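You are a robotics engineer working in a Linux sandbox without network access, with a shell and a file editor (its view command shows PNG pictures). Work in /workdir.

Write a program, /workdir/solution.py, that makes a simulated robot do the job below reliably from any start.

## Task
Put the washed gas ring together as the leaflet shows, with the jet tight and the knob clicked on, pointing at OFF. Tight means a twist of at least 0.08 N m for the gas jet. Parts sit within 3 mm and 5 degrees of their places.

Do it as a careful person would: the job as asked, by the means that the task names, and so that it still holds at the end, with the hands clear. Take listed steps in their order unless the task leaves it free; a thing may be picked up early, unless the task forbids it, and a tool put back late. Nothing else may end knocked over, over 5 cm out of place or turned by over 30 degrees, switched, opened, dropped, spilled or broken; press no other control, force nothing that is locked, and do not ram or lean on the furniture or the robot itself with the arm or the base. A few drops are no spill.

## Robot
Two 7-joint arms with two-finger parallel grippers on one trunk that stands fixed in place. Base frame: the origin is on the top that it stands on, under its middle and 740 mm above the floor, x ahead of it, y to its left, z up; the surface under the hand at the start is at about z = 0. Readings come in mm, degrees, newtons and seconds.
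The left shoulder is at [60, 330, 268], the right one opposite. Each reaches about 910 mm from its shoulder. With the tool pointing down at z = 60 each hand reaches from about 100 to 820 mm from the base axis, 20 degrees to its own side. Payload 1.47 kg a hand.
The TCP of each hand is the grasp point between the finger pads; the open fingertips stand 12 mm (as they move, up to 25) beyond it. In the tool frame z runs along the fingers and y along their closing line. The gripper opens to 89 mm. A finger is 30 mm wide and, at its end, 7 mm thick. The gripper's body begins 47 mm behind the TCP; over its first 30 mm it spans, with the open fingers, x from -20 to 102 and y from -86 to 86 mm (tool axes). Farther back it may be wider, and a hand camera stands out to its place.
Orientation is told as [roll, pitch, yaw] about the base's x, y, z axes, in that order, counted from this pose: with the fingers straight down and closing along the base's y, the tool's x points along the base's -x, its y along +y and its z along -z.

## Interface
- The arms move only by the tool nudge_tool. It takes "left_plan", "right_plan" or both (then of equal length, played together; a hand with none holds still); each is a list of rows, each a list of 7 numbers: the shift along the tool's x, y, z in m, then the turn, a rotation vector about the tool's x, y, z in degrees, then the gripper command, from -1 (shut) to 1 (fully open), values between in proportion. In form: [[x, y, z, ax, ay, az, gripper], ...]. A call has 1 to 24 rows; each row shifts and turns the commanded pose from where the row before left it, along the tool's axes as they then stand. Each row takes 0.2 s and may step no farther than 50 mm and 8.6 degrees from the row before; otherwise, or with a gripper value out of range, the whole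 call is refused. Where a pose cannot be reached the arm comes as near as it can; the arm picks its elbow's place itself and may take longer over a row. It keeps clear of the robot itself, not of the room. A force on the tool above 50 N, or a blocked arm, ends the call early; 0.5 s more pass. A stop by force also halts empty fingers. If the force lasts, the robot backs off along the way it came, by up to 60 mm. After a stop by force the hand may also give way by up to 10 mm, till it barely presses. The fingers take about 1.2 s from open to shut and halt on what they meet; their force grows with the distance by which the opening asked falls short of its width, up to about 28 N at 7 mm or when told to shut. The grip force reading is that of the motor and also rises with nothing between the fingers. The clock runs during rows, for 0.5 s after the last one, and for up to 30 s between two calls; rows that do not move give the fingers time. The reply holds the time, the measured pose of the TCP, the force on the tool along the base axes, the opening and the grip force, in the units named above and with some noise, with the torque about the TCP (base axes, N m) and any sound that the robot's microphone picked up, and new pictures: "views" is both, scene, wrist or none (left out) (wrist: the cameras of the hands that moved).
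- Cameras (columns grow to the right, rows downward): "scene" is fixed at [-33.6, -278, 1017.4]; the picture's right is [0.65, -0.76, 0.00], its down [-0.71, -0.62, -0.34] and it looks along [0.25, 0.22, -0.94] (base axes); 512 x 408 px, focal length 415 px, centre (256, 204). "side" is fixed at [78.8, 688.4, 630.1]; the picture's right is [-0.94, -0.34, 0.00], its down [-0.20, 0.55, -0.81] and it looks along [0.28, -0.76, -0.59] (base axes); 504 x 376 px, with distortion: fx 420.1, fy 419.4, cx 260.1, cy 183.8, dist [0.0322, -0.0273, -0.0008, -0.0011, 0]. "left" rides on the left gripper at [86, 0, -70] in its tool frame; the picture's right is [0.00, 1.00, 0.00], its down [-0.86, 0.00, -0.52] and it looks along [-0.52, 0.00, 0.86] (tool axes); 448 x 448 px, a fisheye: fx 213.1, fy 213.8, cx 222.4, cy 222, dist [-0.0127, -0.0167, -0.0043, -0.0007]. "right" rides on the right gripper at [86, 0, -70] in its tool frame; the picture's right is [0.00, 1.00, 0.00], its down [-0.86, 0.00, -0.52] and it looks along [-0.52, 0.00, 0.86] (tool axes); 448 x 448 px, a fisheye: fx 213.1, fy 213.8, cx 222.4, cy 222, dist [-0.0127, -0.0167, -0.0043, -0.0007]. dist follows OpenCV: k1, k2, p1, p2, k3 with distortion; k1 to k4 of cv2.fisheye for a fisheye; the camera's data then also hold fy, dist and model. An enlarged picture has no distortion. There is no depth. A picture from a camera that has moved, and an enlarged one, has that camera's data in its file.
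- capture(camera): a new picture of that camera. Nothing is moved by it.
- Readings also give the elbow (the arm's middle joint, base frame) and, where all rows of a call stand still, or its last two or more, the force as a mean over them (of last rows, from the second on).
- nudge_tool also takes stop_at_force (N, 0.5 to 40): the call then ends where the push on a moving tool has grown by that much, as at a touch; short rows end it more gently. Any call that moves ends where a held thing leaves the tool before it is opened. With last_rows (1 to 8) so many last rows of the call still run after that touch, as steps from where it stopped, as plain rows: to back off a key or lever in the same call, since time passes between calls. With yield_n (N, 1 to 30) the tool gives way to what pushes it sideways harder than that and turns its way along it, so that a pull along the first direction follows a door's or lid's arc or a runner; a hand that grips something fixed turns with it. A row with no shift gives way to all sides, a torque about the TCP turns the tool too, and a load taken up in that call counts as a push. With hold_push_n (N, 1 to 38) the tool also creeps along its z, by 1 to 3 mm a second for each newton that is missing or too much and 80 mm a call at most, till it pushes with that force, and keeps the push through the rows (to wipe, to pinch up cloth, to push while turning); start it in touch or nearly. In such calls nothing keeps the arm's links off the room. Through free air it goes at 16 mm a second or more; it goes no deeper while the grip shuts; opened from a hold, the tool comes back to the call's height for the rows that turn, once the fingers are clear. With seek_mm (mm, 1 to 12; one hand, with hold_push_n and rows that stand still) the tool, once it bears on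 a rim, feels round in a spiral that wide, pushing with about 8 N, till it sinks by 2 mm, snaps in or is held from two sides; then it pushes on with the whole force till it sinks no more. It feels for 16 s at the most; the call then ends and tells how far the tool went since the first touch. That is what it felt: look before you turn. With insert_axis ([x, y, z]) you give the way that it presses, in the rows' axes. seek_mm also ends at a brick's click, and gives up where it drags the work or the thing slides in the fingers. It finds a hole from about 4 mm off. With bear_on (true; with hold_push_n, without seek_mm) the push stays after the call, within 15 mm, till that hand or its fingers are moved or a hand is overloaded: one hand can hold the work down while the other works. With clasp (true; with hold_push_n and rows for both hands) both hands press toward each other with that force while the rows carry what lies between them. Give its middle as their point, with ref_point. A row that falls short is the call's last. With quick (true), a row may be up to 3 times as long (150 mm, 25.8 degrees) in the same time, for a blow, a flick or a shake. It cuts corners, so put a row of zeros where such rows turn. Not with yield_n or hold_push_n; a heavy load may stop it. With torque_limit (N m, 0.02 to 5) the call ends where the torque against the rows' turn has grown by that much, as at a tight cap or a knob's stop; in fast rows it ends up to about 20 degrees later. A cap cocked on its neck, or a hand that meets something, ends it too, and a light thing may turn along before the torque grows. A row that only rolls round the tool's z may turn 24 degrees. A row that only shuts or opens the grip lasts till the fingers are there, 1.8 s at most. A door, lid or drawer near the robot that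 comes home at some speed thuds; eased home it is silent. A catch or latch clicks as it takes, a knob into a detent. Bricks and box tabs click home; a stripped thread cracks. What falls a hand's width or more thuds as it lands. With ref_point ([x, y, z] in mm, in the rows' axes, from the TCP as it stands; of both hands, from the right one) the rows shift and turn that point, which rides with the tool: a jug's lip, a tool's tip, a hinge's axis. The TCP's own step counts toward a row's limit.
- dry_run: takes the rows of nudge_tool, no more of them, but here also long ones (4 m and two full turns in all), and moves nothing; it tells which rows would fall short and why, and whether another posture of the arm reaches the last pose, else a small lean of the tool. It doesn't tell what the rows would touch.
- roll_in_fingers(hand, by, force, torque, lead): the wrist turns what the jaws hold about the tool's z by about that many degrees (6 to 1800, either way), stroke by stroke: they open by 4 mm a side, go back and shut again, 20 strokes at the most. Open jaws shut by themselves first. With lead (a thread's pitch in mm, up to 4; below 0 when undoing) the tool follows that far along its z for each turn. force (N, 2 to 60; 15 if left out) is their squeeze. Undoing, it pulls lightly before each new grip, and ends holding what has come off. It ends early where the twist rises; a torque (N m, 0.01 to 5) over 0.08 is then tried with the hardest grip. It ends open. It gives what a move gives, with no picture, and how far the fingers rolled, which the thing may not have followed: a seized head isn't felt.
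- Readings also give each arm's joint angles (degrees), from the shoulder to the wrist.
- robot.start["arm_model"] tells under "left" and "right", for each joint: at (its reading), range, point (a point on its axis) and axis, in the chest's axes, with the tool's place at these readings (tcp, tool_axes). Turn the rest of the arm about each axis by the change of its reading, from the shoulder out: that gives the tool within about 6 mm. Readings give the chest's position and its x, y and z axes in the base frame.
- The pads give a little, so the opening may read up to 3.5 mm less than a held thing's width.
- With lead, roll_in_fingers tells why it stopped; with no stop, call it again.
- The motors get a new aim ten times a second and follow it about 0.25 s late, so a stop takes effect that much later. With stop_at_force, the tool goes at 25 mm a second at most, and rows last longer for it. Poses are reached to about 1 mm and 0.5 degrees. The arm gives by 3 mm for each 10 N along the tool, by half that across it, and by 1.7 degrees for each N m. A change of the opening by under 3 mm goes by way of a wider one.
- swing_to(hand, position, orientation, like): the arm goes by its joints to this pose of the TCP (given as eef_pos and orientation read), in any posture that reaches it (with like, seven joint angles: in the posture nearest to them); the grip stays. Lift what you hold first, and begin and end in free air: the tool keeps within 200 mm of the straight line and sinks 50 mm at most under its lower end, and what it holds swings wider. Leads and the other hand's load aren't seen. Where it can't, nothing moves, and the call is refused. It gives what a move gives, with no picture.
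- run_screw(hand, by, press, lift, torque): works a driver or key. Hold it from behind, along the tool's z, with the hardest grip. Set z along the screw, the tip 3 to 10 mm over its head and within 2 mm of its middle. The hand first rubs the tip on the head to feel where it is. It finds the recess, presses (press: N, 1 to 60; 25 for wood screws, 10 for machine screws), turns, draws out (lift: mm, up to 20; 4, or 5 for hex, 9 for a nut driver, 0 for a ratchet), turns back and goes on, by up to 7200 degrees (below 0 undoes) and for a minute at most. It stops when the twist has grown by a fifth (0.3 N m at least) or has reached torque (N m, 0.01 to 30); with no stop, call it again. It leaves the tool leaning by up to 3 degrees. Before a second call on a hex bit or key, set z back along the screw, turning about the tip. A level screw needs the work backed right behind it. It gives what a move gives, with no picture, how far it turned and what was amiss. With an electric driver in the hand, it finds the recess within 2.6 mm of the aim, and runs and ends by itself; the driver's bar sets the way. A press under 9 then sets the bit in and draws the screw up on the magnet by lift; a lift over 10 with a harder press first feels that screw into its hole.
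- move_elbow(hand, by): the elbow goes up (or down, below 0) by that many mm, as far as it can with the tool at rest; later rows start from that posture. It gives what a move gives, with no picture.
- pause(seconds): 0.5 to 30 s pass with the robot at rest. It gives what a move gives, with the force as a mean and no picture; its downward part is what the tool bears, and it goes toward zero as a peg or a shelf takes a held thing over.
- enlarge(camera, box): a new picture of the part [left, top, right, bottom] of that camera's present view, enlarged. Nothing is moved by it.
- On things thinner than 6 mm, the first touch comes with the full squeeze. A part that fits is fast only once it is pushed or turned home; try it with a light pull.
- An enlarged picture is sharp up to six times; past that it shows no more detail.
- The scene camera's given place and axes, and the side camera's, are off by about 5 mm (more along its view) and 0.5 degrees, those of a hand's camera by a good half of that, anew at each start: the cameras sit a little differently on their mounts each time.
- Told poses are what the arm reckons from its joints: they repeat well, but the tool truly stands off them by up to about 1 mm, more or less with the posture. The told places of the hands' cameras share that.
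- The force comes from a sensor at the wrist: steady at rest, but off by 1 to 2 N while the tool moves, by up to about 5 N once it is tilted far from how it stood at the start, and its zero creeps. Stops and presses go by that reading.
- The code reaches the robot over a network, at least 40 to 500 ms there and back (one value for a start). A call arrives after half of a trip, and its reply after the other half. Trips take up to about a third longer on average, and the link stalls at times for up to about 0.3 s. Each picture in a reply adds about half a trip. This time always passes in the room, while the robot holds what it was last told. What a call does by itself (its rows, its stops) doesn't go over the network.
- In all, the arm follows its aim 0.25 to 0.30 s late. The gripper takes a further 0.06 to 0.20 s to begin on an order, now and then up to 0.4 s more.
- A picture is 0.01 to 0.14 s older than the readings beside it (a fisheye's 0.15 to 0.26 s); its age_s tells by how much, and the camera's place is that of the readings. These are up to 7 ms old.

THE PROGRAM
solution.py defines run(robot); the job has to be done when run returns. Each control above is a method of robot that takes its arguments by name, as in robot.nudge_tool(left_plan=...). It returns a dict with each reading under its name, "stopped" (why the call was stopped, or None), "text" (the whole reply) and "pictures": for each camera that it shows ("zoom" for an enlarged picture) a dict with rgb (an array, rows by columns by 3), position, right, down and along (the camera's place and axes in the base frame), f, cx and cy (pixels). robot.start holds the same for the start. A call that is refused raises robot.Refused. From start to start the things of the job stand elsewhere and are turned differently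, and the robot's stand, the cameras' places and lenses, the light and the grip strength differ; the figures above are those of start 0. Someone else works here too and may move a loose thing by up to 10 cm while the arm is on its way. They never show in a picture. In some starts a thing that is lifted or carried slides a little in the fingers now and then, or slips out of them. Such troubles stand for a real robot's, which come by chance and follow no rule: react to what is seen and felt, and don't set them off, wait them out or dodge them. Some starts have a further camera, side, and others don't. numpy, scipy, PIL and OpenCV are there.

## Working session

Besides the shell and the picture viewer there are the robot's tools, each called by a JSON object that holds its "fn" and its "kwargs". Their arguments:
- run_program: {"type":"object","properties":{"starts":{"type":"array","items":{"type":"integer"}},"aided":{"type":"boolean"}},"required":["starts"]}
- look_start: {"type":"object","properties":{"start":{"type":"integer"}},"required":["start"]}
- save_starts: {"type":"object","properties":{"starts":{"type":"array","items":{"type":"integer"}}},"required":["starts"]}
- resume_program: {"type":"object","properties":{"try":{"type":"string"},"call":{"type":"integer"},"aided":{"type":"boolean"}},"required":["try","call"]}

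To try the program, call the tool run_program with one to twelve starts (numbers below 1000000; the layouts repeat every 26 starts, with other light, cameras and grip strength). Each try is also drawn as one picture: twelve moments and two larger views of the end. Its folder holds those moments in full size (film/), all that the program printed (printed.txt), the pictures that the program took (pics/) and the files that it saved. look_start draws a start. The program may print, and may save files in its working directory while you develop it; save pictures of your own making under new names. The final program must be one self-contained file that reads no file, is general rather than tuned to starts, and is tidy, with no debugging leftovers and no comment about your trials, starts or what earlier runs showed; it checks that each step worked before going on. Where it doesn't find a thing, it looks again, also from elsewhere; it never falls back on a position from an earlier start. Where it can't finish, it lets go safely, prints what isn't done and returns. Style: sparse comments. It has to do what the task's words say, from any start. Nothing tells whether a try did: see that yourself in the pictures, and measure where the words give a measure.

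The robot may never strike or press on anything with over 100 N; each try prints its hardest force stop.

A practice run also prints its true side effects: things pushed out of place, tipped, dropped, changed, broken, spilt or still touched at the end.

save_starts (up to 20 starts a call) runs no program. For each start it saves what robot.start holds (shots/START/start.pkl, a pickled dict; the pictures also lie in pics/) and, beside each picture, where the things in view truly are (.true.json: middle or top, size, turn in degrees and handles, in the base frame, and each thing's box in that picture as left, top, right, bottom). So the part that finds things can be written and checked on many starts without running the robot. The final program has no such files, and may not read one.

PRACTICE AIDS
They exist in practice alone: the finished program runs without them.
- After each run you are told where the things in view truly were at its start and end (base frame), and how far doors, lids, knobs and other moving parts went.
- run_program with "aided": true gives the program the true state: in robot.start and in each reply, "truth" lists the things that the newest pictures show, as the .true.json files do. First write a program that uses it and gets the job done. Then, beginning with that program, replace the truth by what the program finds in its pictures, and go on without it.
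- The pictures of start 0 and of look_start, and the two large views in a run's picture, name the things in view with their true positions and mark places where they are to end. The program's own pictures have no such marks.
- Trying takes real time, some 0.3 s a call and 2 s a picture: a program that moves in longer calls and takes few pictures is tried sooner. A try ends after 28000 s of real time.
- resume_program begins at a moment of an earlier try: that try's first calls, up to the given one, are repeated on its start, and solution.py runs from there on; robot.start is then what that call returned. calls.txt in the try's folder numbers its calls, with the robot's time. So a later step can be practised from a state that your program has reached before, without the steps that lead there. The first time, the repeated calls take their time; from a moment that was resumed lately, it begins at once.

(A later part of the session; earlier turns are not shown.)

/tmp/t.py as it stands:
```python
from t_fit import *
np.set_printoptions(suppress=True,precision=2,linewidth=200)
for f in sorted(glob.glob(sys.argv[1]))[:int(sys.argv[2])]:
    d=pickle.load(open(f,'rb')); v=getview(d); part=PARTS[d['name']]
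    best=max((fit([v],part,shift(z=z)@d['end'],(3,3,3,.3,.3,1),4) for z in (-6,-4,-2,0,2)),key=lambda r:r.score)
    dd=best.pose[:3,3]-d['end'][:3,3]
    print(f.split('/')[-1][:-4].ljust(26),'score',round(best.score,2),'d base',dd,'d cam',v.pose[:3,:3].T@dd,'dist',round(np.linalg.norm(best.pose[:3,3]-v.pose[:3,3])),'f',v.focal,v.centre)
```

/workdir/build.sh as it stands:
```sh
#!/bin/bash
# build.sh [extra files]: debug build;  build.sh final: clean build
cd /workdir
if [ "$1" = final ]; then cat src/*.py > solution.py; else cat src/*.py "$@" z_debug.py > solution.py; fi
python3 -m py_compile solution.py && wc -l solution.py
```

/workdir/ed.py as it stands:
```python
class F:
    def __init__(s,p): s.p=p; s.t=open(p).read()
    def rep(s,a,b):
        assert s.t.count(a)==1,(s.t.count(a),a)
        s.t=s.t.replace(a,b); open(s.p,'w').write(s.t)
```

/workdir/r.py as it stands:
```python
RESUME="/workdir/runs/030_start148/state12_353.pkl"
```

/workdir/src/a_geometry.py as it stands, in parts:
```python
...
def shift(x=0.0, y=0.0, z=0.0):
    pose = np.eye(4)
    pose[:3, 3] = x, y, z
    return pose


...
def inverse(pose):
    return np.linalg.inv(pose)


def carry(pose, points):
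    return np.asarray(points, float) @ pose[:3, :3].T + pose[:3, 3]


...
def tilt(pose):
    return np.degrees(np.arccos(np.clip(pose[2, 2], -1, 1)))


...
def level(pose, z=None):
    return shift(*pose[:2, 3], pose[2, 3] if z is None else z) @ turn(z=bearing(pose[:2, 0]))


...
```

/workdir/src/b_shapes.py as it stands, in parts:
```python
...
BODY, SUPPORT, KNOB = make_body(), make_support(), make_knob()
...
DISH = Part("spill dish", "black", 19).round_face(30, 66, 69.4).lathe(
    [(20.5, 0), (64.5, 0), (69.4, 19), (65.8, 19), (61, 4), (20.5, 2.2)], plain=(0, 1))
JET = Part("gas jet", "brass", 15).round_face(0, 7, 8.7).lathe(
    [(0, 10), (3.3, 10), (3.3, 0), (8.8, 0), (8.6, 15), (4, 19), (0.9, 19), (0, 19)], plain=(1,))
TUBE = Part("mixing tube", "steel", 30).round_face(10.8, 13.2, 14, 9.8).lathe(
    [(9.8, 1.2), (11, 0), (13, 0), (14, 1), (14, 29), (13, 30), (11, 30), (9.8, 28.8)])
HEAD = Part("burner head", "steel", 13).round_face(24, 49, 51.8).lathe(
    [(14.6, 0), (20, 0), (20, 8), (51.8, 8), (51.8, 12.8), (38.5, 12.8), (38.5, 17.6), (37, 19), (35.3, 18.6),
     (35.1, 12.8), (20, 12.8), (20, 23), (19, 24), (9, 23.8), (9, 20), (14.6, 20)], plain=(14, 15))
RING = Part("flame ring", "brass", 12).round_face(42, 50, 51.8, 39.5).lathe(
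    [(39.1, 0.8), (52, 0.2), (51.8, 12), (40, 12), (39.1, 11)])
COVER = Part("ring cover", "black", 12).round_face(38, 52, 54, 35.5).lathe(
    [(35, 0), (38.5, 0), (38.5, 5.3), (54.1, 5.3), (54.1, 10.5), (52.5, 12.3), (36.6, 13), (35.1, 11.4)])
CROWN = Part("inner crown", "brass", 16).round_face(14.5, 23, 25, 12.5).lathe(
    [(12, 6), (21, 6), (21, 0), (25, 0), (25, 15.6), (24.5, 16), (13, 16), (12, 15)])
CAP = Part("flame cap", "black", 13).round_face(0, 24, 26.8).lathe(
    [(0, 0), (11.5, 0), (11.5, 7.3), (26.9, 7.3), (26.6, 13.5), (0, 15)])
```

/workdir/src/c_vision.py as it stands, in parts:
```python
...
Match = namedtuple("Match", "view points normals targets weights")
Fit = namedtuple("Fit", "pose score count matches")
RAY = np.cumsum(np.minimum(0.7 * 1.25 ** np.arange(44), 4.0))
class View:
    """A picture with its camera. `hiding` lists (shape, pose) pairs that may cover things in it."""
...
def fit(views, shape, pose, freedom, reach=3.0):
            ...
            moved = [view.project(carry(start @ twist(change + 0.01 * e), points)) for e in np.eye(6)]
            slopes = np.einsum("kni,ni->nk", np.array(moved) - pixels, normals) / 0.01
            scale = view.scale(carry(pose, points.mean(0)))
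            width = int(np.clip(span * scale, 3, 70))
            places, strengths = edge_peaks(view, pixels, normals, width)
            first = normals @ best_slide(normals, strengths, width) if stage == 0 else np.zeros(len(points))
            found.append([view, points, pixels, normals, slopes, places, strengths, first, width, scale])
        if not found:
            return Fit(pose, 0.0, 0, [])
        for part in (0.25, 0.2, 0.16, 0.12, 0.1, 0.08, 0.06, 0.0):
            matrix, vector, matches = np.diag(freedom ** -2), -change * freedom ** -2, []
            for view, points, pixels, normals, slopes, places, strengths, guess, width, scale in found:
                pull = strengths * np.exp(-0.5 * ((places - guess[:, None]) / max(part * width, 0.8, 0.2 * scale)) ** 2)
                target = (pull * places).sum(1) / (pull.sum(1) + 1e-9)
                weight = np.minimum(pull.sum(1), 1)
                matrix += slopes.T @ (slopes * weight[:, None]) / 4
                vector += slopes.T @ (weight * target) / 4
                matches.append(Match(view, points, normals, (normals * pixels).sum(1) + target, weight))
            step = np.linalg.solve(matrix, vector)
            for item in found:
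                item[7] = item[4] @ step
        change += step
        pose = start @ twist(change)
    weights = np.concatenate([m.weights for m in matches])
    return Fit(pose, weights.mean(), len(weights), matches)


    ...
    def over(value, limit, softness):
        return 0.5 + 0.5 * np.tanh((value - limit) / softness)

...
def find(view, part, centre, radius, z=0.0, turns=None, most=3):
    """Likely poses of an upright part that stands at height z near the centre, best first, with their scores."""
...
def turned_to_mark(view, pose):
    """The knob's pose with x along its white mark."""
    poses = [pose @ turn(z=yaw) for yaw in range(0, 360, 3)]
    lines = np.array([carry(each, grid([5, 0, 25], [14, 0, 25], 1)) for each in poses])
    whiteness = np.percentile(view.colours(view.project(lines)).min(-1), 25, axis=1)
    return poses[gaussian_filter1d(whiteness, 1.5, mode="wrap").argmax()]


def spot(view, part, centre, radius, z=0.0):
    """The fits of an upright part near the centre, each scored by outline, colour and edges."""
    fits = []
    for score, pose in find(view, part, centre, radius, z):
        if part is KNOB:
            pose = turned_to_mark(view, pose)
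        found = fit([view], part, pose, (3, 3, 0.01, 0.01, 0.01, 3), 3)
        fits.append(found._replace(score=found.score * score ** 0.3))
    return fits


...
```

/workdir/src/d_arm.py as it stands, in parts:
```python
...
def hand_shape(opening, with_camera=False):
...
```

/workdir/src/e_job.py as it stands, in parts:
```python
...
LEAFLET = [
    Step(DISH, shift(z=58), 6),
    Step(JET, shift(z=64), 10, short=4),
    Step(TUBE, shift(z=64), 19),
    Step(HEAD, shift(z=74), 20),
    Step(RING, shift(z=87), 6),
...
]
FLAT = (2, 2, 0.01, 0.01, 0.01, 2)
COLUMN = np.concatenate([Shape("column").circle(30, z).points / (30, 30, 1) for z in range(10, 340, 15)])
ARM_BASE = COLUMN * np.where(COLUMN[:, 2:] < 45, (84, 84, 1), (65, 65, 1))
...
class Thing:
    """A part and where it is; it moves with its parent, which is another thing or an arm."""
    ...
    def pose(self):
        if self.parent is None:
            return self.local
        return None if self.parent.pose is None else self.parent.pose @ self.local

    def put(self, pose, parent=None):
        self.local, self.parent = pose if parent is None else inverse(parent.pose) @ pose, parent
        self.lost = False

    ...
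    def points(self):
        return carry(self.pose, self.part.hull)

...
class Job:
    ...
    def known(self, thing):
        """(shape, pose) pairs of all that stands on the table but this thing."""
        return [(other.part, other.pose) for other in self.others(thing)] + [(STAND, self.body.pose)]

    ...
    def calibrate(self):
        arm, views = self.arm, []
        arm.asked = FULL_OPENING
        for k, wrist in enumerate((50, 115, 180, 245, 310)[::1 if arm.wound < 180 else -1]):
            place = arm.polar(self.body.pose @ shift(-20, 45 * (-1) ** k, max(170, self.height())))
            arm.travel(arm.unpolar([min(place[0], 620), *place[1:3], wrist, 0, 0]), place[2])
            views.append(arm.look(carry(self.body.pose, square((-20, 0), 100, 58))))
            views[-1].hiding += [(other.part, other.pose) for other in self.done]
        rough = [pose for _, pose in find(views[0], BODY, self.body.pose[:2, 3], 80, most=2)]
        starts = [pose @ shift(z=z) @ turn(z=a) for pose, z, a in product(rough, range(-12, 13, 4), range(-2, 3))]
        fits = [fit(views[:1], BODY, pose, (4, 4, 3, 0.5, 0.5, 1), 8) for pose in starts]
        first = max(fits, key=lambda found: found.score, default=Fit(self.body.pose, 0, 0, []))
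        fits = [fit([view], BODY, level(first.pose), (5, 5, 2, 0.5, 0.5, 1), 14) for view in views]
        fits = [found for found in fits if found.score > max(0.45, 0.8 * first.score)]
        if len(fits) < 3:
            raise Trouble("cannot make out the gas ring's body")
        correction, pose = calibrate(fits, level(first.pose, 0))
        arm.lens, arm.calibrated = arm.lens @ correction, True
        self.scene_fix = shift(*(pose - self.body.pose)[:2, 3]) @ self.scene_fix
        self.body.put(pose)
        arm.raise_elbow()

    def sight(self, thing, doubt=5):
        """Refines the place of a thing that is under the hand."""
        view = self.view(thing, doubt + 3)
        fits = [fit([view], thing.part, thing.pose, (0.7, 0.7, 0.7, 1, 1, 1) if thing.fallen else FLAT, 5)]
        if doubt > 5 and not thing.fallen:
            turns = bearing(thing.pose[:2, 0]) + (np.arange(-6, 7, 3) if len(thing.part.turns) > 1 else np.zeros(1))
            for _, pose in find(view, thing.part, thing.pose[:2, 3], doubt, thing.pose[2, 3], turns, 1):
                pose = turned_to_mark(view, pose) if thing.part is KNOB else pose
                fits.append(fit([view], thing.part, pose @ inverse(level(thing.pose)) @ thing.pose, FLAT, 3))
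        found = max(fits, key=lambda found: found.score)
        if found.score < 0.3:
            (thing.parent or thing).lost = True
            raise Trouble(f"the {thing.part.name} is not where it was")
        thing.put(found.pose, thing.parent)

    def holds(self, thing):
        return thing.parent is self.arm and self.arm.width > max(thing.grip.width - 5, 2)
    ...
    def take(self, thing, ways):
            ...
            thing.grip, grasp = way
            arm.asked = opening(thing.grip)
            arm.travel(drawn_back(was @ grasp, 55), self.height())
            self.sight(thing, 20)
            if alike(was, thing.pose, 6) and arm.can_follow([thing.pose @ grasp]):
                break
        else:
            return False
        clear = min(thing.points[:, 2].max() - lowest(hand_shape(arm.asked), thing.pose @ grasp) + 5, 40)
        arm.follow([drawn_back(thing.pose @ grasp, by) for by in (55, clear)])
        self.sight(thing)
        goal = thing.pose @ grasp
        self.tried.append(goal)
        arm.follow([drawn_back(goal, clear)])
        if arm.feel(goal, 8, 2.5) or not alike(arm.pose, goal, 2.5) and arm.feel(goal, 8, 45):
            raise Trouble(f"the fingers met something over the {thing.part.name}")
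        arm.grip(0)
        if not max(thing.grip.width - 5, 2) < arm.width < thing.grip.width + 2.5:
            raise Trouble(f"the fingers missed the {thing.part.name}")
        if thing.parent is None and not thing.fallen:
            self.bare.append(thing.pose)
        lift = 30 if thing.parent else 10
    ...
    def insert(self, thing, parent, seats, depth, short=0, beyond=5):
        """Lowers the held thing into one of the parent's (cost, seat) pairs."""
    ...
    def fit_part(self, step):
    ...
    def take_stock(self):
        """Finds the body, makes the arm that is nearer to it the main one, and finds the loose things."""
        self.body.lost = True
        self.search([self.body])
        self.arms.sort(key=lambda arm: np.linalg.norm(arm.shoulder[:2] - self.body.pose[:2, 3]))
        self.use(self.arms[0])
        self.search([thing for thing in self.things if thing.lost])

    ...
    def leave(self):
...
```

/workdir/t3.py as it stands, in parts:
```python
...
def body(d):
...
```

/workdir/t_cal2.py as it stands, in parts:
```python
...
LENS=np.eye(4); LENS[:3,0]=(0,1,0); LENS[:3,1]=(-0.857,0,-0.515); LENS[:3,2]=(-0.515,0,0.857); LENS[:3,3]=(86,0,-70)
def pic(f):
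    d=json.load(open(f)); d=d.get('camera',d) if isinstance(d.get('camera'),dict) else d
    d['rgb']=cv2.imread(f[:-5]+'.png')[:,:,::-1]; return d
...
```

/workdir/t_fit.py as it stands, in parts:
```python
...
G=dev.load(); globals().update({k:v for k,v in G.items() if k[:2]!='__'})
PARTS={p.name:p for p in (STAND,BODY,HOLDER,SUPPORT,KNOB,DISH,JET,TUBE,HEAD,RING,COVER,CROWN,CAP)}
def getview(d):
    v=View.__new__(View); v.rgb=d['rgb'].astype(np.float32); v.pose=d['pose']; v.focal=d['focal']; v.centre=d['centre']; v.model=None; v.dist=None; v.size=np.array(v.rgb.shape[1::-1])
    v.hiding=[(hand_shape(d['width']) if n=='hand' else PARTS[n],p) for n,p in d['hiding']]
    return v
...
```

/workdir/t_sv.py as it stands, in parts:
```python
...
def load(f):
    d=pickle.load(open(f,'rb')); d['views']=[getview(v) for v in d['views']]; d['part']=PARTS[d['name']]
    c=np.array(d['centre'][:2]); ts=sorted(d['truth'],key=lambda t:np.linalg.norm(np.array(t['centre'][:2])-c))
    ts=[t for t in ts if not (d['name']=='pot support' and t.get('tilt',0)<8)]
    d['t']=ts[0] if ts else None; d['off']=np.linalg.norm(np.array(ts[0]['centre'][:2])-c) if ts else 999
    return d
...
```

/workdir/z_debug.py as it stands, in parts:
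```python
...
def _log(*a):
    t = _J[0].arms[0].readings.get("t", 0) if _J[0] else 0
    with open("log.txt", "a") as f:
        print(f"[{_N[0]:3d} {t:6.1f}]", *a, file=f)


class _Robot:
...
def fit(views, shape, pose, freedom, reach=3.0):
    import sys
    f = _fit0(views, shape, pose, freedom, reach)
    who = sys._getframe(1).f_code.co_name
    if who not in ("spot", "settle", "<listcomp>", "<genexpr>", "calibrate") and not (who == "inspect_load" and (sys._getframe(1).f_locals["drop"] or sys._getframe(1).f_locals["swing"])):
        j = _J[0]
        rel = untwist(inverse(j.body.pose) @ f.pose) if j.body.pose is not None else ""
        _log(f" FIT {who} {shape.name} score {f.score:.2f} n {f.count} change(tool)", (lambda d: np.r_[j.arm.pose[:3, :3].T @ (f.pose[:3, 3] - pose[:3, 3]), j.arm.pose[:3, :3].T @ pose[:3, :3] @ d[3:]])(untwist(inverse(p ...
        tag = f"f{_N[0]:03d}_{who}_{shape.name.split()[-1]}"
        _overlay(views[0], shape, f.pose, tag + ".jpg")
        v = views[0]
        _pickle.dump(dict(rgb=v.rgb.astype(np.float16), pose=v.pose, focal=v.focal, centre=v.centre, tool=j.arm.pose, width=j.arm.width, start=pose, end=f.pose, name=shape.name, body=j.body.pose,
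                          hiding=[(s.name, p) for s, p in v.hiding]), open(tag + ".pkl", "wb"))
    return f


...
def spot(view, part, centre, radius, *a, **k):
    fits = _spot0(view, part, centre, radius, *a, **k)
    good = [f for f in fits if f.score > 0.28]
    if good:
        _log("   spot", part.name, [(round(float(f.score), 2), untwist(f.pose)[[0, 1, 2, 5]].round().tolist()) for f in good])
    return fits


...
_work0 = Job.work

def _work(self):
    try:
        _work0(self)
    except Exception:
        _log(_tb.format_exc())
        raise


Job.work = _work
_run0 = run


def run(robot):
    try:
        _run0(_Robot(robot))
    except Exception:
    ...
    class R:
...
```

```bash
cd /workdir && cp /tmp/t.py t_free.py && python3 t_free.py 'runs/033_start226/f*_sight_*.pkl' 24
```

```text
f034_sight_dish            score 0.67 d base [-1.08  4.59 -3.25] d cam [-1.48  1.46  5.34] dist 203 f [323.6 323.6] [353.8 302.4]
f037_sight_dish            score 0.74 d base [ 1.6   3.17 -2.11] d cam [-2.65 -0.57  3.11] dist 178 f [374.3 374.3] [394.2 240.2]
f046_sight_body            score 0.73 d base [ 0.21  0.1  -0.95] d cam [ 0.04 -0.47  0.85] dist 217 f [175.2 175.2] [223.6 250.4]
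f057_sight_jet             score 0.86 d base [-0.58  0.14 -0.98] d cam [ 0.01 -0.    1.15] dist 175 f [956.3 956.3] [240.3 252.8]
f060_sight_jet             score 0.89 d base [-0.79  0.23 -0.98] d cam [-0.02  0.2   1.27] dist 146 f [1222.9 1222.9] [235.6  73.6]
f069_sight_body            score 0.66 d base [-0.09  0.05 -1.46] d cam [ 0.02 -0.67  1.3 ] dist 205 f [162.9 162.9] [223.5 261.9]
f082_sight_tube            score 0.78 d base [-0.93 -0.24 -1.64] d cam [-0.01 -0.03  1.9 ] dist 180 f [786. 786.] [215.  242.2]
f085_sight_tube            score 0.88 d base [-0.9  -0.22 -1.22] d cam [-0.02  0.16  1.52] dist 155 f [1124.9 1124.9] [223.1  96. ]
f094_sight_body            score 0.68 d base [-0.64  0.07 -1.68] d cam [-0.09 -0.33  1.77] dist 218 f [202.9 202.9] [229. 266.]
f106_sight_head            score 0.75 d base [-0.96  1.77 -1.97] d cam [-0.57  0.63  2.69] dist 186 f [394.8 394.8] [226.4 285.8]
f109_sight_head            score 0.64 d base [-0.92  2.14 -2.05] d cam [-0.86  0.79  2.87] dist 151 f [445.4 445.4] [223.6 207.9]
f118_sight_head            score 0.17 d base [3.3  1.01 0.65] d cam [-3.36 -0.32 -0.95] dist 181 f [401.5 401.5] [218.  283.8]
f133_sight_head            score 0.75 d base [ 0.09 -0.74 -2.11] d cam [-0.24 -0.49  2.17] dist 185 f [405.1 405.1] [219.3 284. ]
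f136_sight_head            score 0.69 d base [ 0.14 -0.58 -1.65] d cam [-0.13 -0.35  1.71] dist 150 f [448.2 448.2] [219.2 206.5]
f145_sight_body            score 0.72 d base [-0.42 -0.19 -1.34] d cam [-0.43 -0.84  1.06] dist 232 f [174.8 174.8] [239.8 289.9]
f157_sight_ring            score 0.78 d base [ 1.68 -2.45 -3.22] d cam [-1.93  0.27  3.92] dist 185 f [387.4 387.4] [359.1 284.5]
f160_sight_ring            score 0.78 d base [ 0.7  -1.74 -2.71] d cam [-1.5  -0.44  2.9 ] dist 150 f [399.9 399.9] [390.2 189.2]
f169_sight_body            score 0.74 d base [-0.61 -1.15 -1.49] d cam [-1.25 -0.44  1.47] dist 230 f [204.1 204.1] [280.1 298.5]
f180_sight_cover           score 0.71 d base [-0.48 -1.91 -1.7 ] d cam [-0.96  0.59  2.34] dist 182 f [393.5 393.5] [338.8 274. ]
f183_sight_cover           score 0.69 d base [-1.02 -1.19 -1.42] d cam [-1.29  0.02  1.68] dist 149 f [395.2 395.2] [378.4 191. ]
f192_sight_body            score 0.75 d base [-0.39 -0.29 -0.73] d cam [-0.49 -0.33  0.66] dist 234 f [202.3 202.3] [277.6 299.5]
f227_sight_crown           score 0.75 d base [-0.19 -0.99 -1.03] d cam [ 0.02 -0.05  1.44] dist 169 f [615.7 615.7] [244.3 295. ]
f230_sight_crown           score 0.8 d base [-0.09 -0.51 -0.32] d cam [0.01 0.12 0.59] dist 143 f [812.4 812.4] [236.3 138. ]
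f246_sight_crown           score 0.73 d base [-0.47 -1.54 -2.18] d cam [-0.05  0.25  2.69] dist 180 f [664.1 664.1] [238.  262.8]
```

```bash
cd /workdir && nproc && cat > t_sight.py <<'EOF'
from t_fit import *
from multiprocessing import Pool
np.set_printoptions(suppress=True,precision=2,linewidth=200)
def one(f):
    d=pickle.load(open(f,'rb')); v=getview(d); part=PARTS[d['name']]; s=d['end']
    if tilt(s)>2 or d['name'] in('draining holder',): return None
    s=shift(1.5,-1)@s; out=[]
    for zf in (0.01,1.0):
        r=fit([v],part,s,(2,2,zf,.01,.01,2),5); p=r.pose
        ray=carry(p,part.middle)-v.pose[:3,3]; dz=p[2,3]-s[2,3]; p=shift(*ray*-dz/ray[2])@p
        w=fit([v],part,shift(16,11)@s,(2,2,zf,.01,.01,2),5)
        out.append((r.score,p[0,3],p[1,3],dz,w.score))
    return f,d['name'],np.array(out)
if __name__=='__main__':
    fs=sorted(glob.glob('runs/03[23]_start*/f*_sight_*.pkl'))
    with Pool(4) as P: R=[r for r in P.map(one,fs) if r]
    pickle.dump(R,open('/tmp/sight.pkl','wb'))
    by=collections.defaultdict(list)
    for r in R: by[r[1]].append(r)
    for k,rs in by.items():
        a=np.array([r[2] for r in rs]); good=a[:,1,0]>0.3
        g=a[good]; dxy=np.hypot(*(g[:,1,1:3]-g[:,0,1:3]).T)
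        print(k.ljust(14),len(rs),'old',np.percentile(g[:,0,0],[0,10,50]),'new',np.percentile(g[:,1,0],[0,10,50]),'dxy',np.percentile(dxy,[50,90,100]),'dz',np.percentile(g[:,1,3],[0,50,100]),'wrong max',a[:,0,4].max().round(2),a[:,1,4].max().round(2),'bad',a[~good][:,:,0].round(2).tolist())
    sc=collections.defaultdict(list)
    for f,n,o in by['gas ring body']: sc[f.split('/')[1]].append(o[:,1:3])
    print('body scatter',np.mean([np.array(v).std(0) for v in sc.values()],0))
    pair=collections.defaultdict(list)
    for a,b in zip(R,R[1:]):
        na,nb=(int(x[0].split('/')[-1][1:4]) for x in (a,b))
        if a[1]==b[1] and nb-na==3 and min(a[2][1,0],b[2][1,0])>0.3: pair[a[1]].append(np.hypot(*(a[2][:,1:3]-b[2][:,1:3]).T))
    for k,v in pair.items(): print(k,np.mean(v,0),np.max(v,0))
EOF
time OMP_NUM_THREADS=1 python3 t_sight.py
```

```text
2
spill dish     50 old [0.36 0.45 0.53] new [0.4  0.68 0.74] dxy [0.44 0.98 1.27] dz [-2.14 -0.76  0.74] wrong max 0.31 0.47 bad [[0.2, 0.21], [0.18, 0.2]]
gas ring body  312 old [0.47 0.63 0.71] new [0.55 0.65 0.72] dxy [0.07 0.23 0.95] dz [-1.74  0.01  1.12] wrong max 0.31 0.3 bad []
gas jet        61 old [0.76 0.85 0.89] new [0.76 0.85 0.89] dxy [0.   0.02 0.04] dz [-0.8   0.07  0.51] wrong max 0.52 0.53 bad [[0.27, 0.27], [0.14, 0.14]]
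mixing tube    60 old [0.6  0.67 0.75] new [0.64 0.7  0.77] dxy [0.02 0.03 0.07] dz [-1.39 -0.34  0.26] wrong max 0.51 0.51 bad []
burner head    51 old [0.29 0.52 0.69] new [0.32 0.63 0.72] dxy [0.07 0.21 1.15] dz [-2.   -0.42  0.3 ] wrong max 0.23 0.22 bad [[0.17, 0.17]]
flame ring     52 old [0.36 0.46 0.62] new [0.64 0.67 0.72] dxy [0.12 0.44 1.51] dz [-2.98 -0.68  0.31] wrong max 0.25 0.25 bad []
ring cover     55 old [0.38 0.53 0.63] new [0.63 0.66 0.69] dxy [0.11 0.32 0.77] dz [-1.58 -0.49  0.12] wrong max 0.29 0.27 bad []
inner crown    87 old [0.42 0.64 0.75] new [0.63 0.69 0.77] dxy [0.01 0.03 0.56] dz [-2.42 -0.3   0.2 ] wrong max 0.41 0.39 bad [[0.14, 0.14]]
flame cap      75 old [0.36 0.5  0.62] new [0.61 0.68 0.75] dxy [0.14 0.44 1.35] dz [-3.39 -0.67  0.11] wrong max 0.4 0.36 bad []
pot support    210 old [0.64 0.75 0.84] new [0.7  0.78 0.86] dxy [0.04 0.6  1.52] dz [-1.74 -0.44  1.02] wrong max 0.33 0.32 bad []
gas knob       59 old [0.59 0.71 0.79] new [0.69 0.73 0.79] dxy [0.03 0.06 0.21] dz [-0.62 -0.25  1.5 ] wrong max 0.51 0.52 bad []
body scatter [[0.23 0.26]
 [0.25 0.28]]
spill dish [0.64 0.55] [2.06 2.76]
gas jet [0.33 0.33] [0.94 0.93]
mixing tube [0.27 0.27] [0.64 0.63]
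burner head [0.36 0.4 ] [0.99 1.12]
flame ring [0.42 0.38] [1.1  0.82]
ring cover [0.34 0.32] [1.05 0.75]
inner crown [0.37 0.37] [1.13 1.14]
flame cap [0.47 0.38] [1.38 1.13]
pot support [0.66 0.6 ] [4.15 3.73]
gas knob [0.28 0.28] [0.89 0.88]
real	2m21.660s
user	4m37.220s
sys	0m0.736s
```

```bash
cd /workdir && cat > /tmp/e3.py <<'EOF'
import sys; sys.path.insert(0,'/workdir')
from ed import F
f = F('src/e_job.py')
f.rep('''FLAT = (2, 2, 0.01, 0.01, 0.01, 2)
''', '''FLAT = (2, 2, 1, 0.01, 0.01, 2)
''')
f.rep('''        """Refines the place of a thing that is under the hand."""
        view = self.view(thing, doubt + 3)
        fits = [fit([view], thing.part, thing.pose, (0.7, 0.7, 0.7, 1, 1, 1) if thing.fallen else FLAT, 5)]
''', '''        """Refines the place of a thing that is under the hand; its height stays as it is known."""
        view, freedom = self.view(thing, doubt + 3), (0.7, 0.7, 0.7, 1, 1, 1) if thing.fallen else FLAT
        ray = thing.middle - view.pose[:3, 3]
        ray /= ray[2]
        fits = [fit([view], thing.part, shift(*ray * z) @ thing.pose, freedom, 5) for z in (0, -2, 2)]
''')
f.rep('''        thing.put(found.pose, thing.parent)

    def holds''', '''        rise = (carry(found.pose, thing.part.middle) - thing.middle)[2]
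        thing.put(shift(*ray * -rise) @ found.pose, thing.parent)

    def holds''')
f.rep('''        clear = min(thing.points[:, 2].max()''', '''        self.tried.append(thing.pose @ grasp)
        clear = min(thing.points[:, 2].max()''')
f.rep('''        self.tried.append(goal)
''', '')
EOF
python3 /tmp/e3.py && grep -n "def sight" -A20 src/e_job.py && cat > t_sight2.py <<'EOF'
from t_fit import *
from multiprocessing import Pool
np.set_printoptions(suppress=True,precision=2,linewidth=200)
def one(f):
    d=pickle.load(open(f,'rb')); v=getview(d); part=PARTS[d['name']]; s=d['end']
    if d['name'] in('draining holder',): return None
    th=Thing(part); th.put(shift(1,-0.7)@s); th.fallen=tilt(s)>2
    class J: view=staticmethod(lambda t,m: v)
    sc=[]; fit0=G['fit']
    def spy(*a):
        r=fit0(*a); sc.append(r.score); return r
    G['fit']=spy
    try: Job.sight(J,th)
    except Trouble: pass
    G['fit']=fit0
    return f,d['name']+' fallen'*int(th.fallen),max(sc),np.linalg.norm(th.middle-carry(s,part.middle)),th.pose[2,3]-s[2,3]
if __name__=='__main__':
    fs=sorted(glob.glob('runs/033_start2[12][026]/f*_sight_*.pkl'))
    with Pool(2) as P: R=[r for r in P.map(one,fs) if r]
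    by=collections.defaultdict(list)
    for r in R: by[r[1]].append(r[2:])
    for k,a in by.items():
        a=np.array(a); print(k.ljust(20),len(a),'score',np.sort(a[:,0])[:4],'move',np.percentile(a[:,1],[50,90,100]),'dz',np.abs(a[:,2]).max().round(2))
EOF
time OMP_NUM_THREADS=1 python3 t_sight2.py
```

```text
391:    def sight(self, thing, doubt=5):
392-        """Refines the place of a thing that is under the hand; its height stays as it is known."""
393-        view, freedom = self.view(thing, doubt + 3), (0.7, 0.7, 0.7, 1, 1, 1) if thing.fallen else FLAT
394-        ray = thing.middle - view.pose[:3, 3]
395-        ray /= ray[2]
396-        fits = [fit([view], thing.part, shift(*ray * z) @ thing.pose, freedom, 5) for z in (0, -2, 2)]
397-        if doubt > 5 and not thing.fallen:
398-            turns = bearing(thing.pose[:2, 0]) + (np.arange(-6, 7, 3) if len(thing.part.turns) > 1 else np.zeros(1))
399-            for _, pose in find(view, thing.part, thing.pose[:2, 3], doubt, thing.pose[2, 3], turns, 1):
400-                pose = turned_to_mark(view, pose) if thing.part is KNOB else pose
401-                fits.append(fit([view], thing.part, pose @ inverse(level(thing.pose)) @ thing.pose, FLAT, 3))
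402-        found = max(fits, key=lambda found: found.score)
403-        if found.score < 0.3:
404-            (thing.parent or thing).lost = True
405-            raise Trouble(f"the {thing.part.name} is not where it was")
406-        rise = (carry(found.pose, thing.part.middle) - thing.middle)[2]
407-        thing.put(shift(*ray * -rise) @ found.pose, thing.parent)
408-
409-    def holds(self, thing):
410-        return thing.parent is self.arm and self.arm.width > max(thing.grip.width - 5, 2)
411-
spill dish           8 score [0.71 0.72 0.73 0.76] move [0.47 1.82 2.27] dz 0.0
gas ring body        52 score [0.58 0.62 0.65 0.65] move [0.14 0.69 1.12] dz 0.0
gas jet              8 score [0.86 0.88 0.88 0.88] move [0.01 0.03 0.06] dz 0.0
mixing tube          10 score [0.66 0.71 0.77 0.77] move [0.03 0.04 0.08] dz 0.0
burner head          11 score [0.18 0.6  0.64 0.66] move [0.11 1.06 1.22] dz 0.0
flame ring           8 score [0.69 0.72 0.72 0.74] move [0.1  1.1  1.21] dz 0.0
ring cover           8 score [0.67 0.68 0.69 0.69] move [0.2  0.81 0.86] dz 0.0
inner crown          12 score [0.71 0.71 0.74 0.75] move [0.01 0.34 0.56] dz 0.0
flame cap            12 score [0.61 0.73 0.73 0.74] move [0.23 0.84 1.33] dz 0.0
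pot support          38 score [0.82 0.83 0.83 0.83] move [0.08 0.5  0.79] dz 0.0
pot support fallen   12 score [0.72 0.73 0.74 0.78] move [0.08 0.4  0.68] dz 0.62
gas knob             10 score [0.71 0.73 0.76 0.77] move [0.04 0.22 0.22] dz 0.0
real	0m19.319s
user	0m35.948s
sys	0m0.354s
```

```bash
cd /workdir && sed -i "s#fs=sorted(glob.glob('runs/033_start2\[12\]\[026\]/f\*_sight_\*.pkl'))#fs=sorted(f for n in sys.argv[1:] for f in glob.glob(f'runs/03?_start{n}/f*_sight_*.pkl'))#" t_sight2.py && time OMP_NUM_THREADS=1 python3 t_sight2.py 134 152 154 214 151 130 170 165 153 166 157 208 215 169
```

```text
spill dish           52 score [0.11 0.2  0.22 0.62] move [0.82 1.22 1.27] dz 0.0
gas ring body        182 score [0.55 0.56 0.57 0.58] move [0.08 0.24 0.63] dz 0.0
gas jet              39 score [0.15 0.28 0.77 0.8 ] move [0.01 0.03 1.22] dz 0.0
mixing tube          40 score [0.62 0.64 0.65 0.66] move [0.02 0.04 0.05] dz 0.0
burner head          28 score [0.59 0.61 0.61 0.62] move [0.09 0.17 0.26] dz 0.0
flame ring           28 score [0.59 0.63 0.64 0.64] move [0.2  0.46 0.56] dz 0.0
ring cover           34 score [0.63 0.64 0.64 0.65] move [0.15 0.32 1.67] dz 0.0
inner crown          47 score [0.14 0.63 0.63 0.64] move [0.01 0.03 1.22] dz 0.0
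flame cap            49 score [0.61 0.63 0.63 0.64] move [0.19 0.46 0.59] dz 0.0
pot support          118 score [0.73 0.73 0.76 0.77] move [0.03 0.14 2.17] dz 0.0
gas knob             38 score [0.67 0.69 0.69 0.69] move [0.03 0.07 0.15] dz 0.0
pot support fallen   6 score [0.88 0.89 0.9  0.91] move [0.09 0.27 0.4 ] dz 0.34
ring cover fallen    3 score [0.17 0.66 0.7 ] move [0.75 1.13 1.22] dz 0.0
inner crown fallen   2 score [0.62 0.71] move [0.01 0.02 0.02] dz 0.01
real	1m2.163s
user	1m58.851s
sys	0m0.794s
```

```bash
cd /workdir && sed -i 's/        if found.score < 0.3:/        if found.score < 0.4:/' src/e_job.py && python3 - <<'EOF'
import re,glob,collections,numpy as np
S=collections.defaultdict(list); W=collections.defaultdict(list)
for f in sorted(glob.glob('runs/03[0-3]_start*/log.txt')):
    cur=[];hand=False
    for l in open(f):
        if '> hand_views' in l: hand=True
        if '> search' in l or 'capture' in l: hand=False
        if '> recognise' in l: cur=[]
        m=re.match(r'.*spot (.*?) (\[.*)',l)
        if m: cur+=eval(m[2])
        m=re.match(r'\[ *(\d+).*< recognise ([a-z ]+)(.*)= (\w+)',l)
        if m:
            cur.sort(reverse=True); name=m[2].strip(); tag=f.split('/')[1][-3:]+':'+m[1]
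            if m[4]=='True':
                p=np.array(re.sub(r'[\[\]]',' ',m[3]).split(),float)
                mine=[s for s,q in cur if np.hypot(q[0]-p[0],q[1]-p[1])<8]; other=[s for s,q in cur if np.hypot(q[0]-p[0],q[1]-p[1])>25]
                S[name].append((max(mine,default=0),tag,'h' if hand else 's'))
                if other: W[name].append((max(other),tag))
            else: S[name+' MISS'].append((cur[0][0] if cur else 0,tag,'h' if hand else 's'))
for k in sorted(S):
    v=sorted(S[k]); print(k,len(v),'med',v[len(v)//2][0],v[:4] if 'MISS' not in k else v[::-1][:8],'| other',sorted(W[k])[::-1][:3])
EOF
```

```text
burner head 37 med 0.7 [(0.63, '213:29', 's'), (0.64, '133:29', 's'), (0.64, '153:29', 's'), (0.64, '212:29', 's')] | other [(0.52, '214:26'), (0.42, '136:26'), (0.39, '155:26')]
draining holder 74 med 0.61 [(0.43, '152:29', 's'), (0.49, '213:33', 'h'), (0.52, '157:277', 'h'), (0.54, '135:29', 's')] | other [(0.44, '169:26'), (0.4, '226:311'), (0.4, '226:29')]
draining holder MISS 22 med 0 [(0.42, '213:29', 's'), (0.34, '211:29', 's'), (0.32, '212:29', 's'), (0.3, '155:287', 'h'), (0.3, '147:29', 's'), (0, '212:36', 'h'), (0, '212:33', 'h'), (0, '211:36', 'h')] | other []
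flame cap 36 med 0.83 [(0.66, '211:29', 's'), (0.68, '149:29', 's'), (0.74, '158:29', 's'), (0.74, '214:26', 's')] | other [(0.53, '224:28'), (0.53, '170:29'), (0.41, '223:28')]
flame ring 36 med 0.8 [(0.64, '135:29', 's'), (0.72, '210:29', 's'), (0.73, '213:29', 's'), (0.74, '212:29', 's')] | other []
gas jet 39 med 0.86 [(0.62, '224:28', 's'), (0.64, '166:87', 'h'), (0.71, '208:66', 'h'), (0.72, '136:26', 's')] | other [(0.46, '215:29'), (0.43, '154:29'), (0.43, '148:29')]
gas knob 37 med 0.69 [(0.6, '226:29', 's'), (0.61, '130:29', 's'), (0.61, '166:26', 's'), (0.62, '133:29', 's')] | other []
gas ring body 36 med 0.64 [(0.53, '212:6', 's'), (0.57, '211:6', 's'), (0.58, '134:6', 's'), (0.59, '151:6', 's')] | other [(0.38, '212:6'), (0.3, '215:6'), (0.3, '209:5')]
inner crown 37 med 0.78 [(0.64, '150:28', 's'), (0.68, '149:29', 's'), (0.69, '135:29', 's'), (0.7, '133:29', 's')] | other []
inner crown MISS 12 med 0 [(0.43, '130:29', 's'), (0.41, '170:29', 's'), (0.33, '208:29', 's'), (0.3, '216:28', 's'), (0, '215:29', 's'), (0, '211:29', 's'), (0, '170:36', 'h'), (0, '170:33', 'h')] | other []
mixing tube 36 med 0.7 [(0.55, '151:39', 'h'), (0.57, '157:33', 'h'), (0.61, '210:36', 'h'), (0.63, '209:33', 'h')] | other [(0.45, '166:26'), (0.44, '214:26'), (0.42, '167:28')]
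mixing tube MISS 8 med 0.38 [(0.43, '151:29', 's'), (0.4, '209:28', 's'), (0.4, '165:29', 's'), (0.38, '157:28', 's'), (0.35, '210:29', 's'), (0.3, '210:33', 'h'), (0.28, '151:33', 'h'), (0, '151:36', 'h')] | other []
ring cover 36 med 0.72 [(0.53, '147:29', 's'), (0.54, '167:28', 's'), (0.6, '134:39', 'h'), (0.6, '216:28', 's')] | other [(0.56, '151:29'), (0.5, '211:29'), (0.45, '223:28')]
ring cover MISS 10 med 0.34 [(0.51, '134:29', 's'), (0.48, '158:33', 'h'), (0.45, '210:33', 'h'), (0.43, '210:29', 's'), (0.34, '215:29', 's'), (0.32, '158:29', 's'), (0, '215:36', 'h'), (0, '215:33', 'h')] | other []
spill dish 39 med 0.66 [(0.54, '135:29', 's'), (0.54, '212:29', 's'), (0.55, '134:52', 'h'), (0.56, '165:65', 'h')] | other [(0.28, '224:28')]
spill dish MISS 28 med 0 [(0.45, '166:37', 'h'), (0.42, '166:26', 's'), (0.42, '165:29', 's'), (0.39, '155:26', 's'), (0.36, '216:28', 's'), (0.31, '165:49', 'h'), (0, '216:45', 'h'), (0, '216:42', 'h')] | other []
```

```bash
cd /workdir && cat > t_spot2.py <<'EOF'
from t_cal2 import *
from multiprocessing import Pool
import collections
def truth(run):
    # places taken from the try's own first sightings
    out={}
    for l in open(f'runs/{run}/log.txt'):
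        m=re.match(r'.*> take ([a-z ]+)\[(.*?)\]',l)
        if m: out.setdefault(m[1],[]).append(np.array(m[2].split(),float)[:2])
    return out
def one(run):
    T=truth(run); res=[]
    fs=sorted(glob.glob(f'runs/{run}/pics/*_zoom.json'))
    fs=[f for f in fs if 230<json.load(open(f))['position'][2]<400 and json.load(open(f))['position'][2]>300 and int(f.split('/')[-1][:3])<75]
    for f in fs[:4]:
        v=View(pic(f)); v.hiding=[(hand_shape(89),v.pose@inverse(LENS))]
        c=v.pose[:3,3]; d=v.pose[:3,:3]@np.r_[(v.size/2-v.centre)/v.focal,1]; centre=(c-d*c[2]/d[2])[:2]
        for part in (DISH,JET,TUBE,HEAD,RING,COVER,CROWN,CAP,KNOB):
            for s,pose in find(v,part,centre,200):
                if part is KNOB: pose=turned_to_mark(v,pose)
                a=fit([v],part,pose,(3,3,.01,.01,.01,3),3); b=fit([v],part,pose,(3,3,1,.01,.01,3),3)
                ok=min(np.linalg.norm(pose[:2,3]-p) for p in T[part.name])<8
                res.append((part.name,ok,round(a.score*s**.3,2),round(b.score*s**.3,2)))
    return res
if __name__=='__main__':
    runs=[glob.glob(f'runs/03?_start{n}')[0][5:] for n in sys.argv[1:]]
    with Pool(2) as P: R=sum(P.map(one,runs),[])
    by=collections.defaultdict(list)
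    for n,ok,a,b in R: by[n,bool(ok)].append((float(a),float(b)))
    for k in sorted(by):
        v=sorted(by[k],key=lambda x:x[1],reverse=not k[1]); print(k,len(v),v[:6])
EOF
time OMP_NUM_THREADS=1 python3 t_spot2.py 151 157 210 209 134 165 166 158 215 216 211 212 170 208
```

```text
('burner head', False) 110 [(0.31, 0.31), (0.26, 0.27), (0.24, 0.24), (0.24, 0.24), (0.22, 0.22), (0.19, 0.19)]
('burner head', True) 8 [(0.47, 0.47), (0.47, 0.5), (0.53, 0.55), (0.56, 0.56), (0.61, 0.62), (0.68, 0.69)]
('flame cap', False) 96 [(0.37, 0.39), (0.37, 0.37), (0.35, 0.35), (0.34, 0.34), (0.33, 0.34), (0.33, 0.33)]
('flame cap', True) 21 [(0.14, 0.14), (0.15, 0.15), (0.36, 0.36), (0.61, 0.62), (0.64, 0.64), (0.65, 0.65)]
('flame ring', True) 5 [(0.32, 0.33), (0.42, 0.42), (0.49, 0.49), (0.57, 0.58), (0.55, 0.62)]
('gas jet', False) 69 [(0.34, 0.34), (0.33, 0.34), (0.34, 0.34), (0.33, 0.33), (0.32, 0.32), (0.31, 0.31)]
('gas jet', True) 15 [(0.33, 0.33), (0.35, 0.35), (0.37, 0.37), (0.4, 0.4), (0.41, 0.41), (0.62, 0.62)]
('gas knob', False) 10 [(0.29, 0.29), (0.26, 0.26), (0.25, 0.25), (0.21, 0.21), (0.16, 0.16), (0.13, 0.14)]
('gas knob', True) 10 [(0.11, 0.11), (0.14, 0.14), (0.19, 0.19), (0.23, 0.23), (0.61, 0.61), (0.61, 0.61)]
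('inner crown', False) 46 [(0.33, 0.34), (0.32, 0.32), (0.32, 0.32), (0.3, 0.3), (0.3, 0.3), (0.29, 0.29)]
('inner crown', True) 21 [(0.28, 0.28), (0.52, 0.52), (0.58, 0.61), (0.67, 0.67), (0.68, 0.68), (0.71, 0.71)]
('mixing tube', False) 109 [(0.37, 0.37), (0.35, 0.35), (0.35, 0.35), (0.34, 0.34), (0.32, 0.32), (0.32, 0.32)]
('mixing tube', True) 11 [(0.49, 0.5), (0.5, 0.5), (0.52, 0.52), (0.54, 0.54), (0.61, 0.61), (0.61, 0.61)]
('ring cover', False) 66 [(0.43, 0.43), (0.4, 0.41), (0.38, 0.38), (0.38, 0.38), (0.35, 0.35), (0.33, 0.34)]
('ring cover', True) 20 [(0.41, 0.42), (0.48, 0.49), (0.48, 0.5), (0.5, 0.54), (0.55, 0.56), (0.54, 0.56)]
('spill dish', False) 92 [(0.2, 0.2), (0.19, 0.19), (0.18, 0.18), (0.17, 0.17), (0.15, 0.16), (0.16, 0.16)]
('spill dish', True) 3 [(0.46, 0.46), (0.47, 0.68), (0.84, 0.84)]
real	0m43.685s
user	1m16.258s
sys	0m3.417s
```

```bash
cd /workdir && cat > /tmp/e4.py <<'EOF'
import sys; sys.path.insert(0,'/workdir')
from ed import F
f = F('src/c_vision.py')
f.rep('def spot(view, part, centre, radius, z=0.0):\n    """The fits of an upright part near the centre, each', 'def spot(view, part, centre, radius):\n    """The fits of an upright part on the table near the centre, each')
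f.rep('in find(view, part, centre, radius, z):\n        if part is KNOB', 'in find(view, part, centre, radius):\n        if part is KNOB')
f.rep('''        found = fit([view], part, pose, (3, 3, 0.01, 0.01, 0.01, 3), 3)
        fits.append(found._replace(score=found.score * score ** 0.3))
''', '''        found = fit([view], part, pose, (3, 3, 1, 0.01, 0.01, 3), 3)
        fits.append(found._replace(pose=level(found.pose, 0), score=found.score * score ** 0.3))
''')
f.rep('Fit = namedtuple("Fit", "pose score count matches")', 'Fit = namedtuple("Fit", "pose score matches")')
f.rep('return Fit(pose, 0.0, 0, [])', 'return Fit(pose, 0.0, [])')
f.rep('''    weights = np.concatenate([m.weights for m in matches])
    return Fit(pose, weights.mean(), len(weights), matches)
''', '''    return Fit(pose, np.concatenate([m.weights for m in matches]).mean(), matches)
''')
f = F('src/e_job.py')
f.rep('default=Fit(self.body.pose, 0, 0, []))', 'default=Fit(self.body.pose, 0, []))')
f = F('z_debug.py')
f.rep('n {f.count}', 'n {sum(len(m.weights) for m in f.matches)}')
EOF
grep -n "\.count\b" src/*.py; python3 /tmp/e4.py && grep -n '"wood"' src/*.py; grep -n "likeness\|\.colour" src/*.py
```

```text
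src/c_vision.py:139:    if colour == "wood":
src/a_geometry.py:95:        self.name, self.colour = name, colour
src/c_vision.py:73:    profile = sum(view.colours(lines + k * along) for k in (-1.2, 0, 1.2)) / 3
src/c_vision.py:126:def likeness(rgb, colour):
src/c_vision.py:148:    """On a level grid of points: the direction of edges (two channels) and the likeness to a colour, less `even`."""
src/c_vision.py:155:    fields = [(gx ** 2 - gy ** 2).sum(-1) / power, 2 * (gx * gy).sum(-1) / power, likeness(rgb, colour) - even]
src/c_vision.py:166:    fields = cv2.split(flatten(view, np.dstack([x, y, np.full_like(x, z + part.top)]), cell, part.colour))
src/c_vision.py:203:        fields = flatten(view, centre + offsets @ np.eye(2, 3), cell, part.colour, 0.5)
src/c_vision.py:210:            if shape.colour in (part.colour, None):
src/c_vision.py:311:    whiteness = np.percentile(view.colours(view.project(lines)).min(-1), 25, axis=1)
```

```bash
cd /workdir && cat > /tmp/e5.py <<'EOF'
import sys; sys.path.insert(0,'/workdir')
from ed import F
f = F('src/c_vision.py')
f.rep('''    if colour == "wood":
        return over(red - blue, 0.2, 0.05) * over(blue, -0.58, 0.05) * over(-red - blue, -0.25, 0.05)
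''', '')
f = F('z_debug.py')
f.rep('''def _work(self):
    try:
        _work0(self)
''', '''def _work(self):
    try:
        if "ONLY" in globals():
            self.take_stock()
            for step in LEAFLET:
                if step.part.name.split()[-1] in ONLY:
                    try:
                        self.fit_part(step)
                    except Hopeless as e:
                        print("FAILED", step.part.name, e)
                        _log("FAILED", step.part.name, e)
                        self.leave()
            return
        _work0(self)
''')
EOF
python3 /tmp/e5.py; grep -hE "> trace" runs/03[0-3]_start*/log.txt | sed -E 's/.*trace ([a-z ]+)\[.*/\1/' | sort | uniq -c; echo 'ONLY=("dish","jet","knob"); DROPS={"jet":1,"knob":1}' > r.py; ./build.sh r.py
```

```text
      1 burner head
      2 flame cap
      2 flame ring
      5 inner crown
      1 mixing tube
     10 pot support
      4 ring cover
     10 spill dish
1894 solution.py
```

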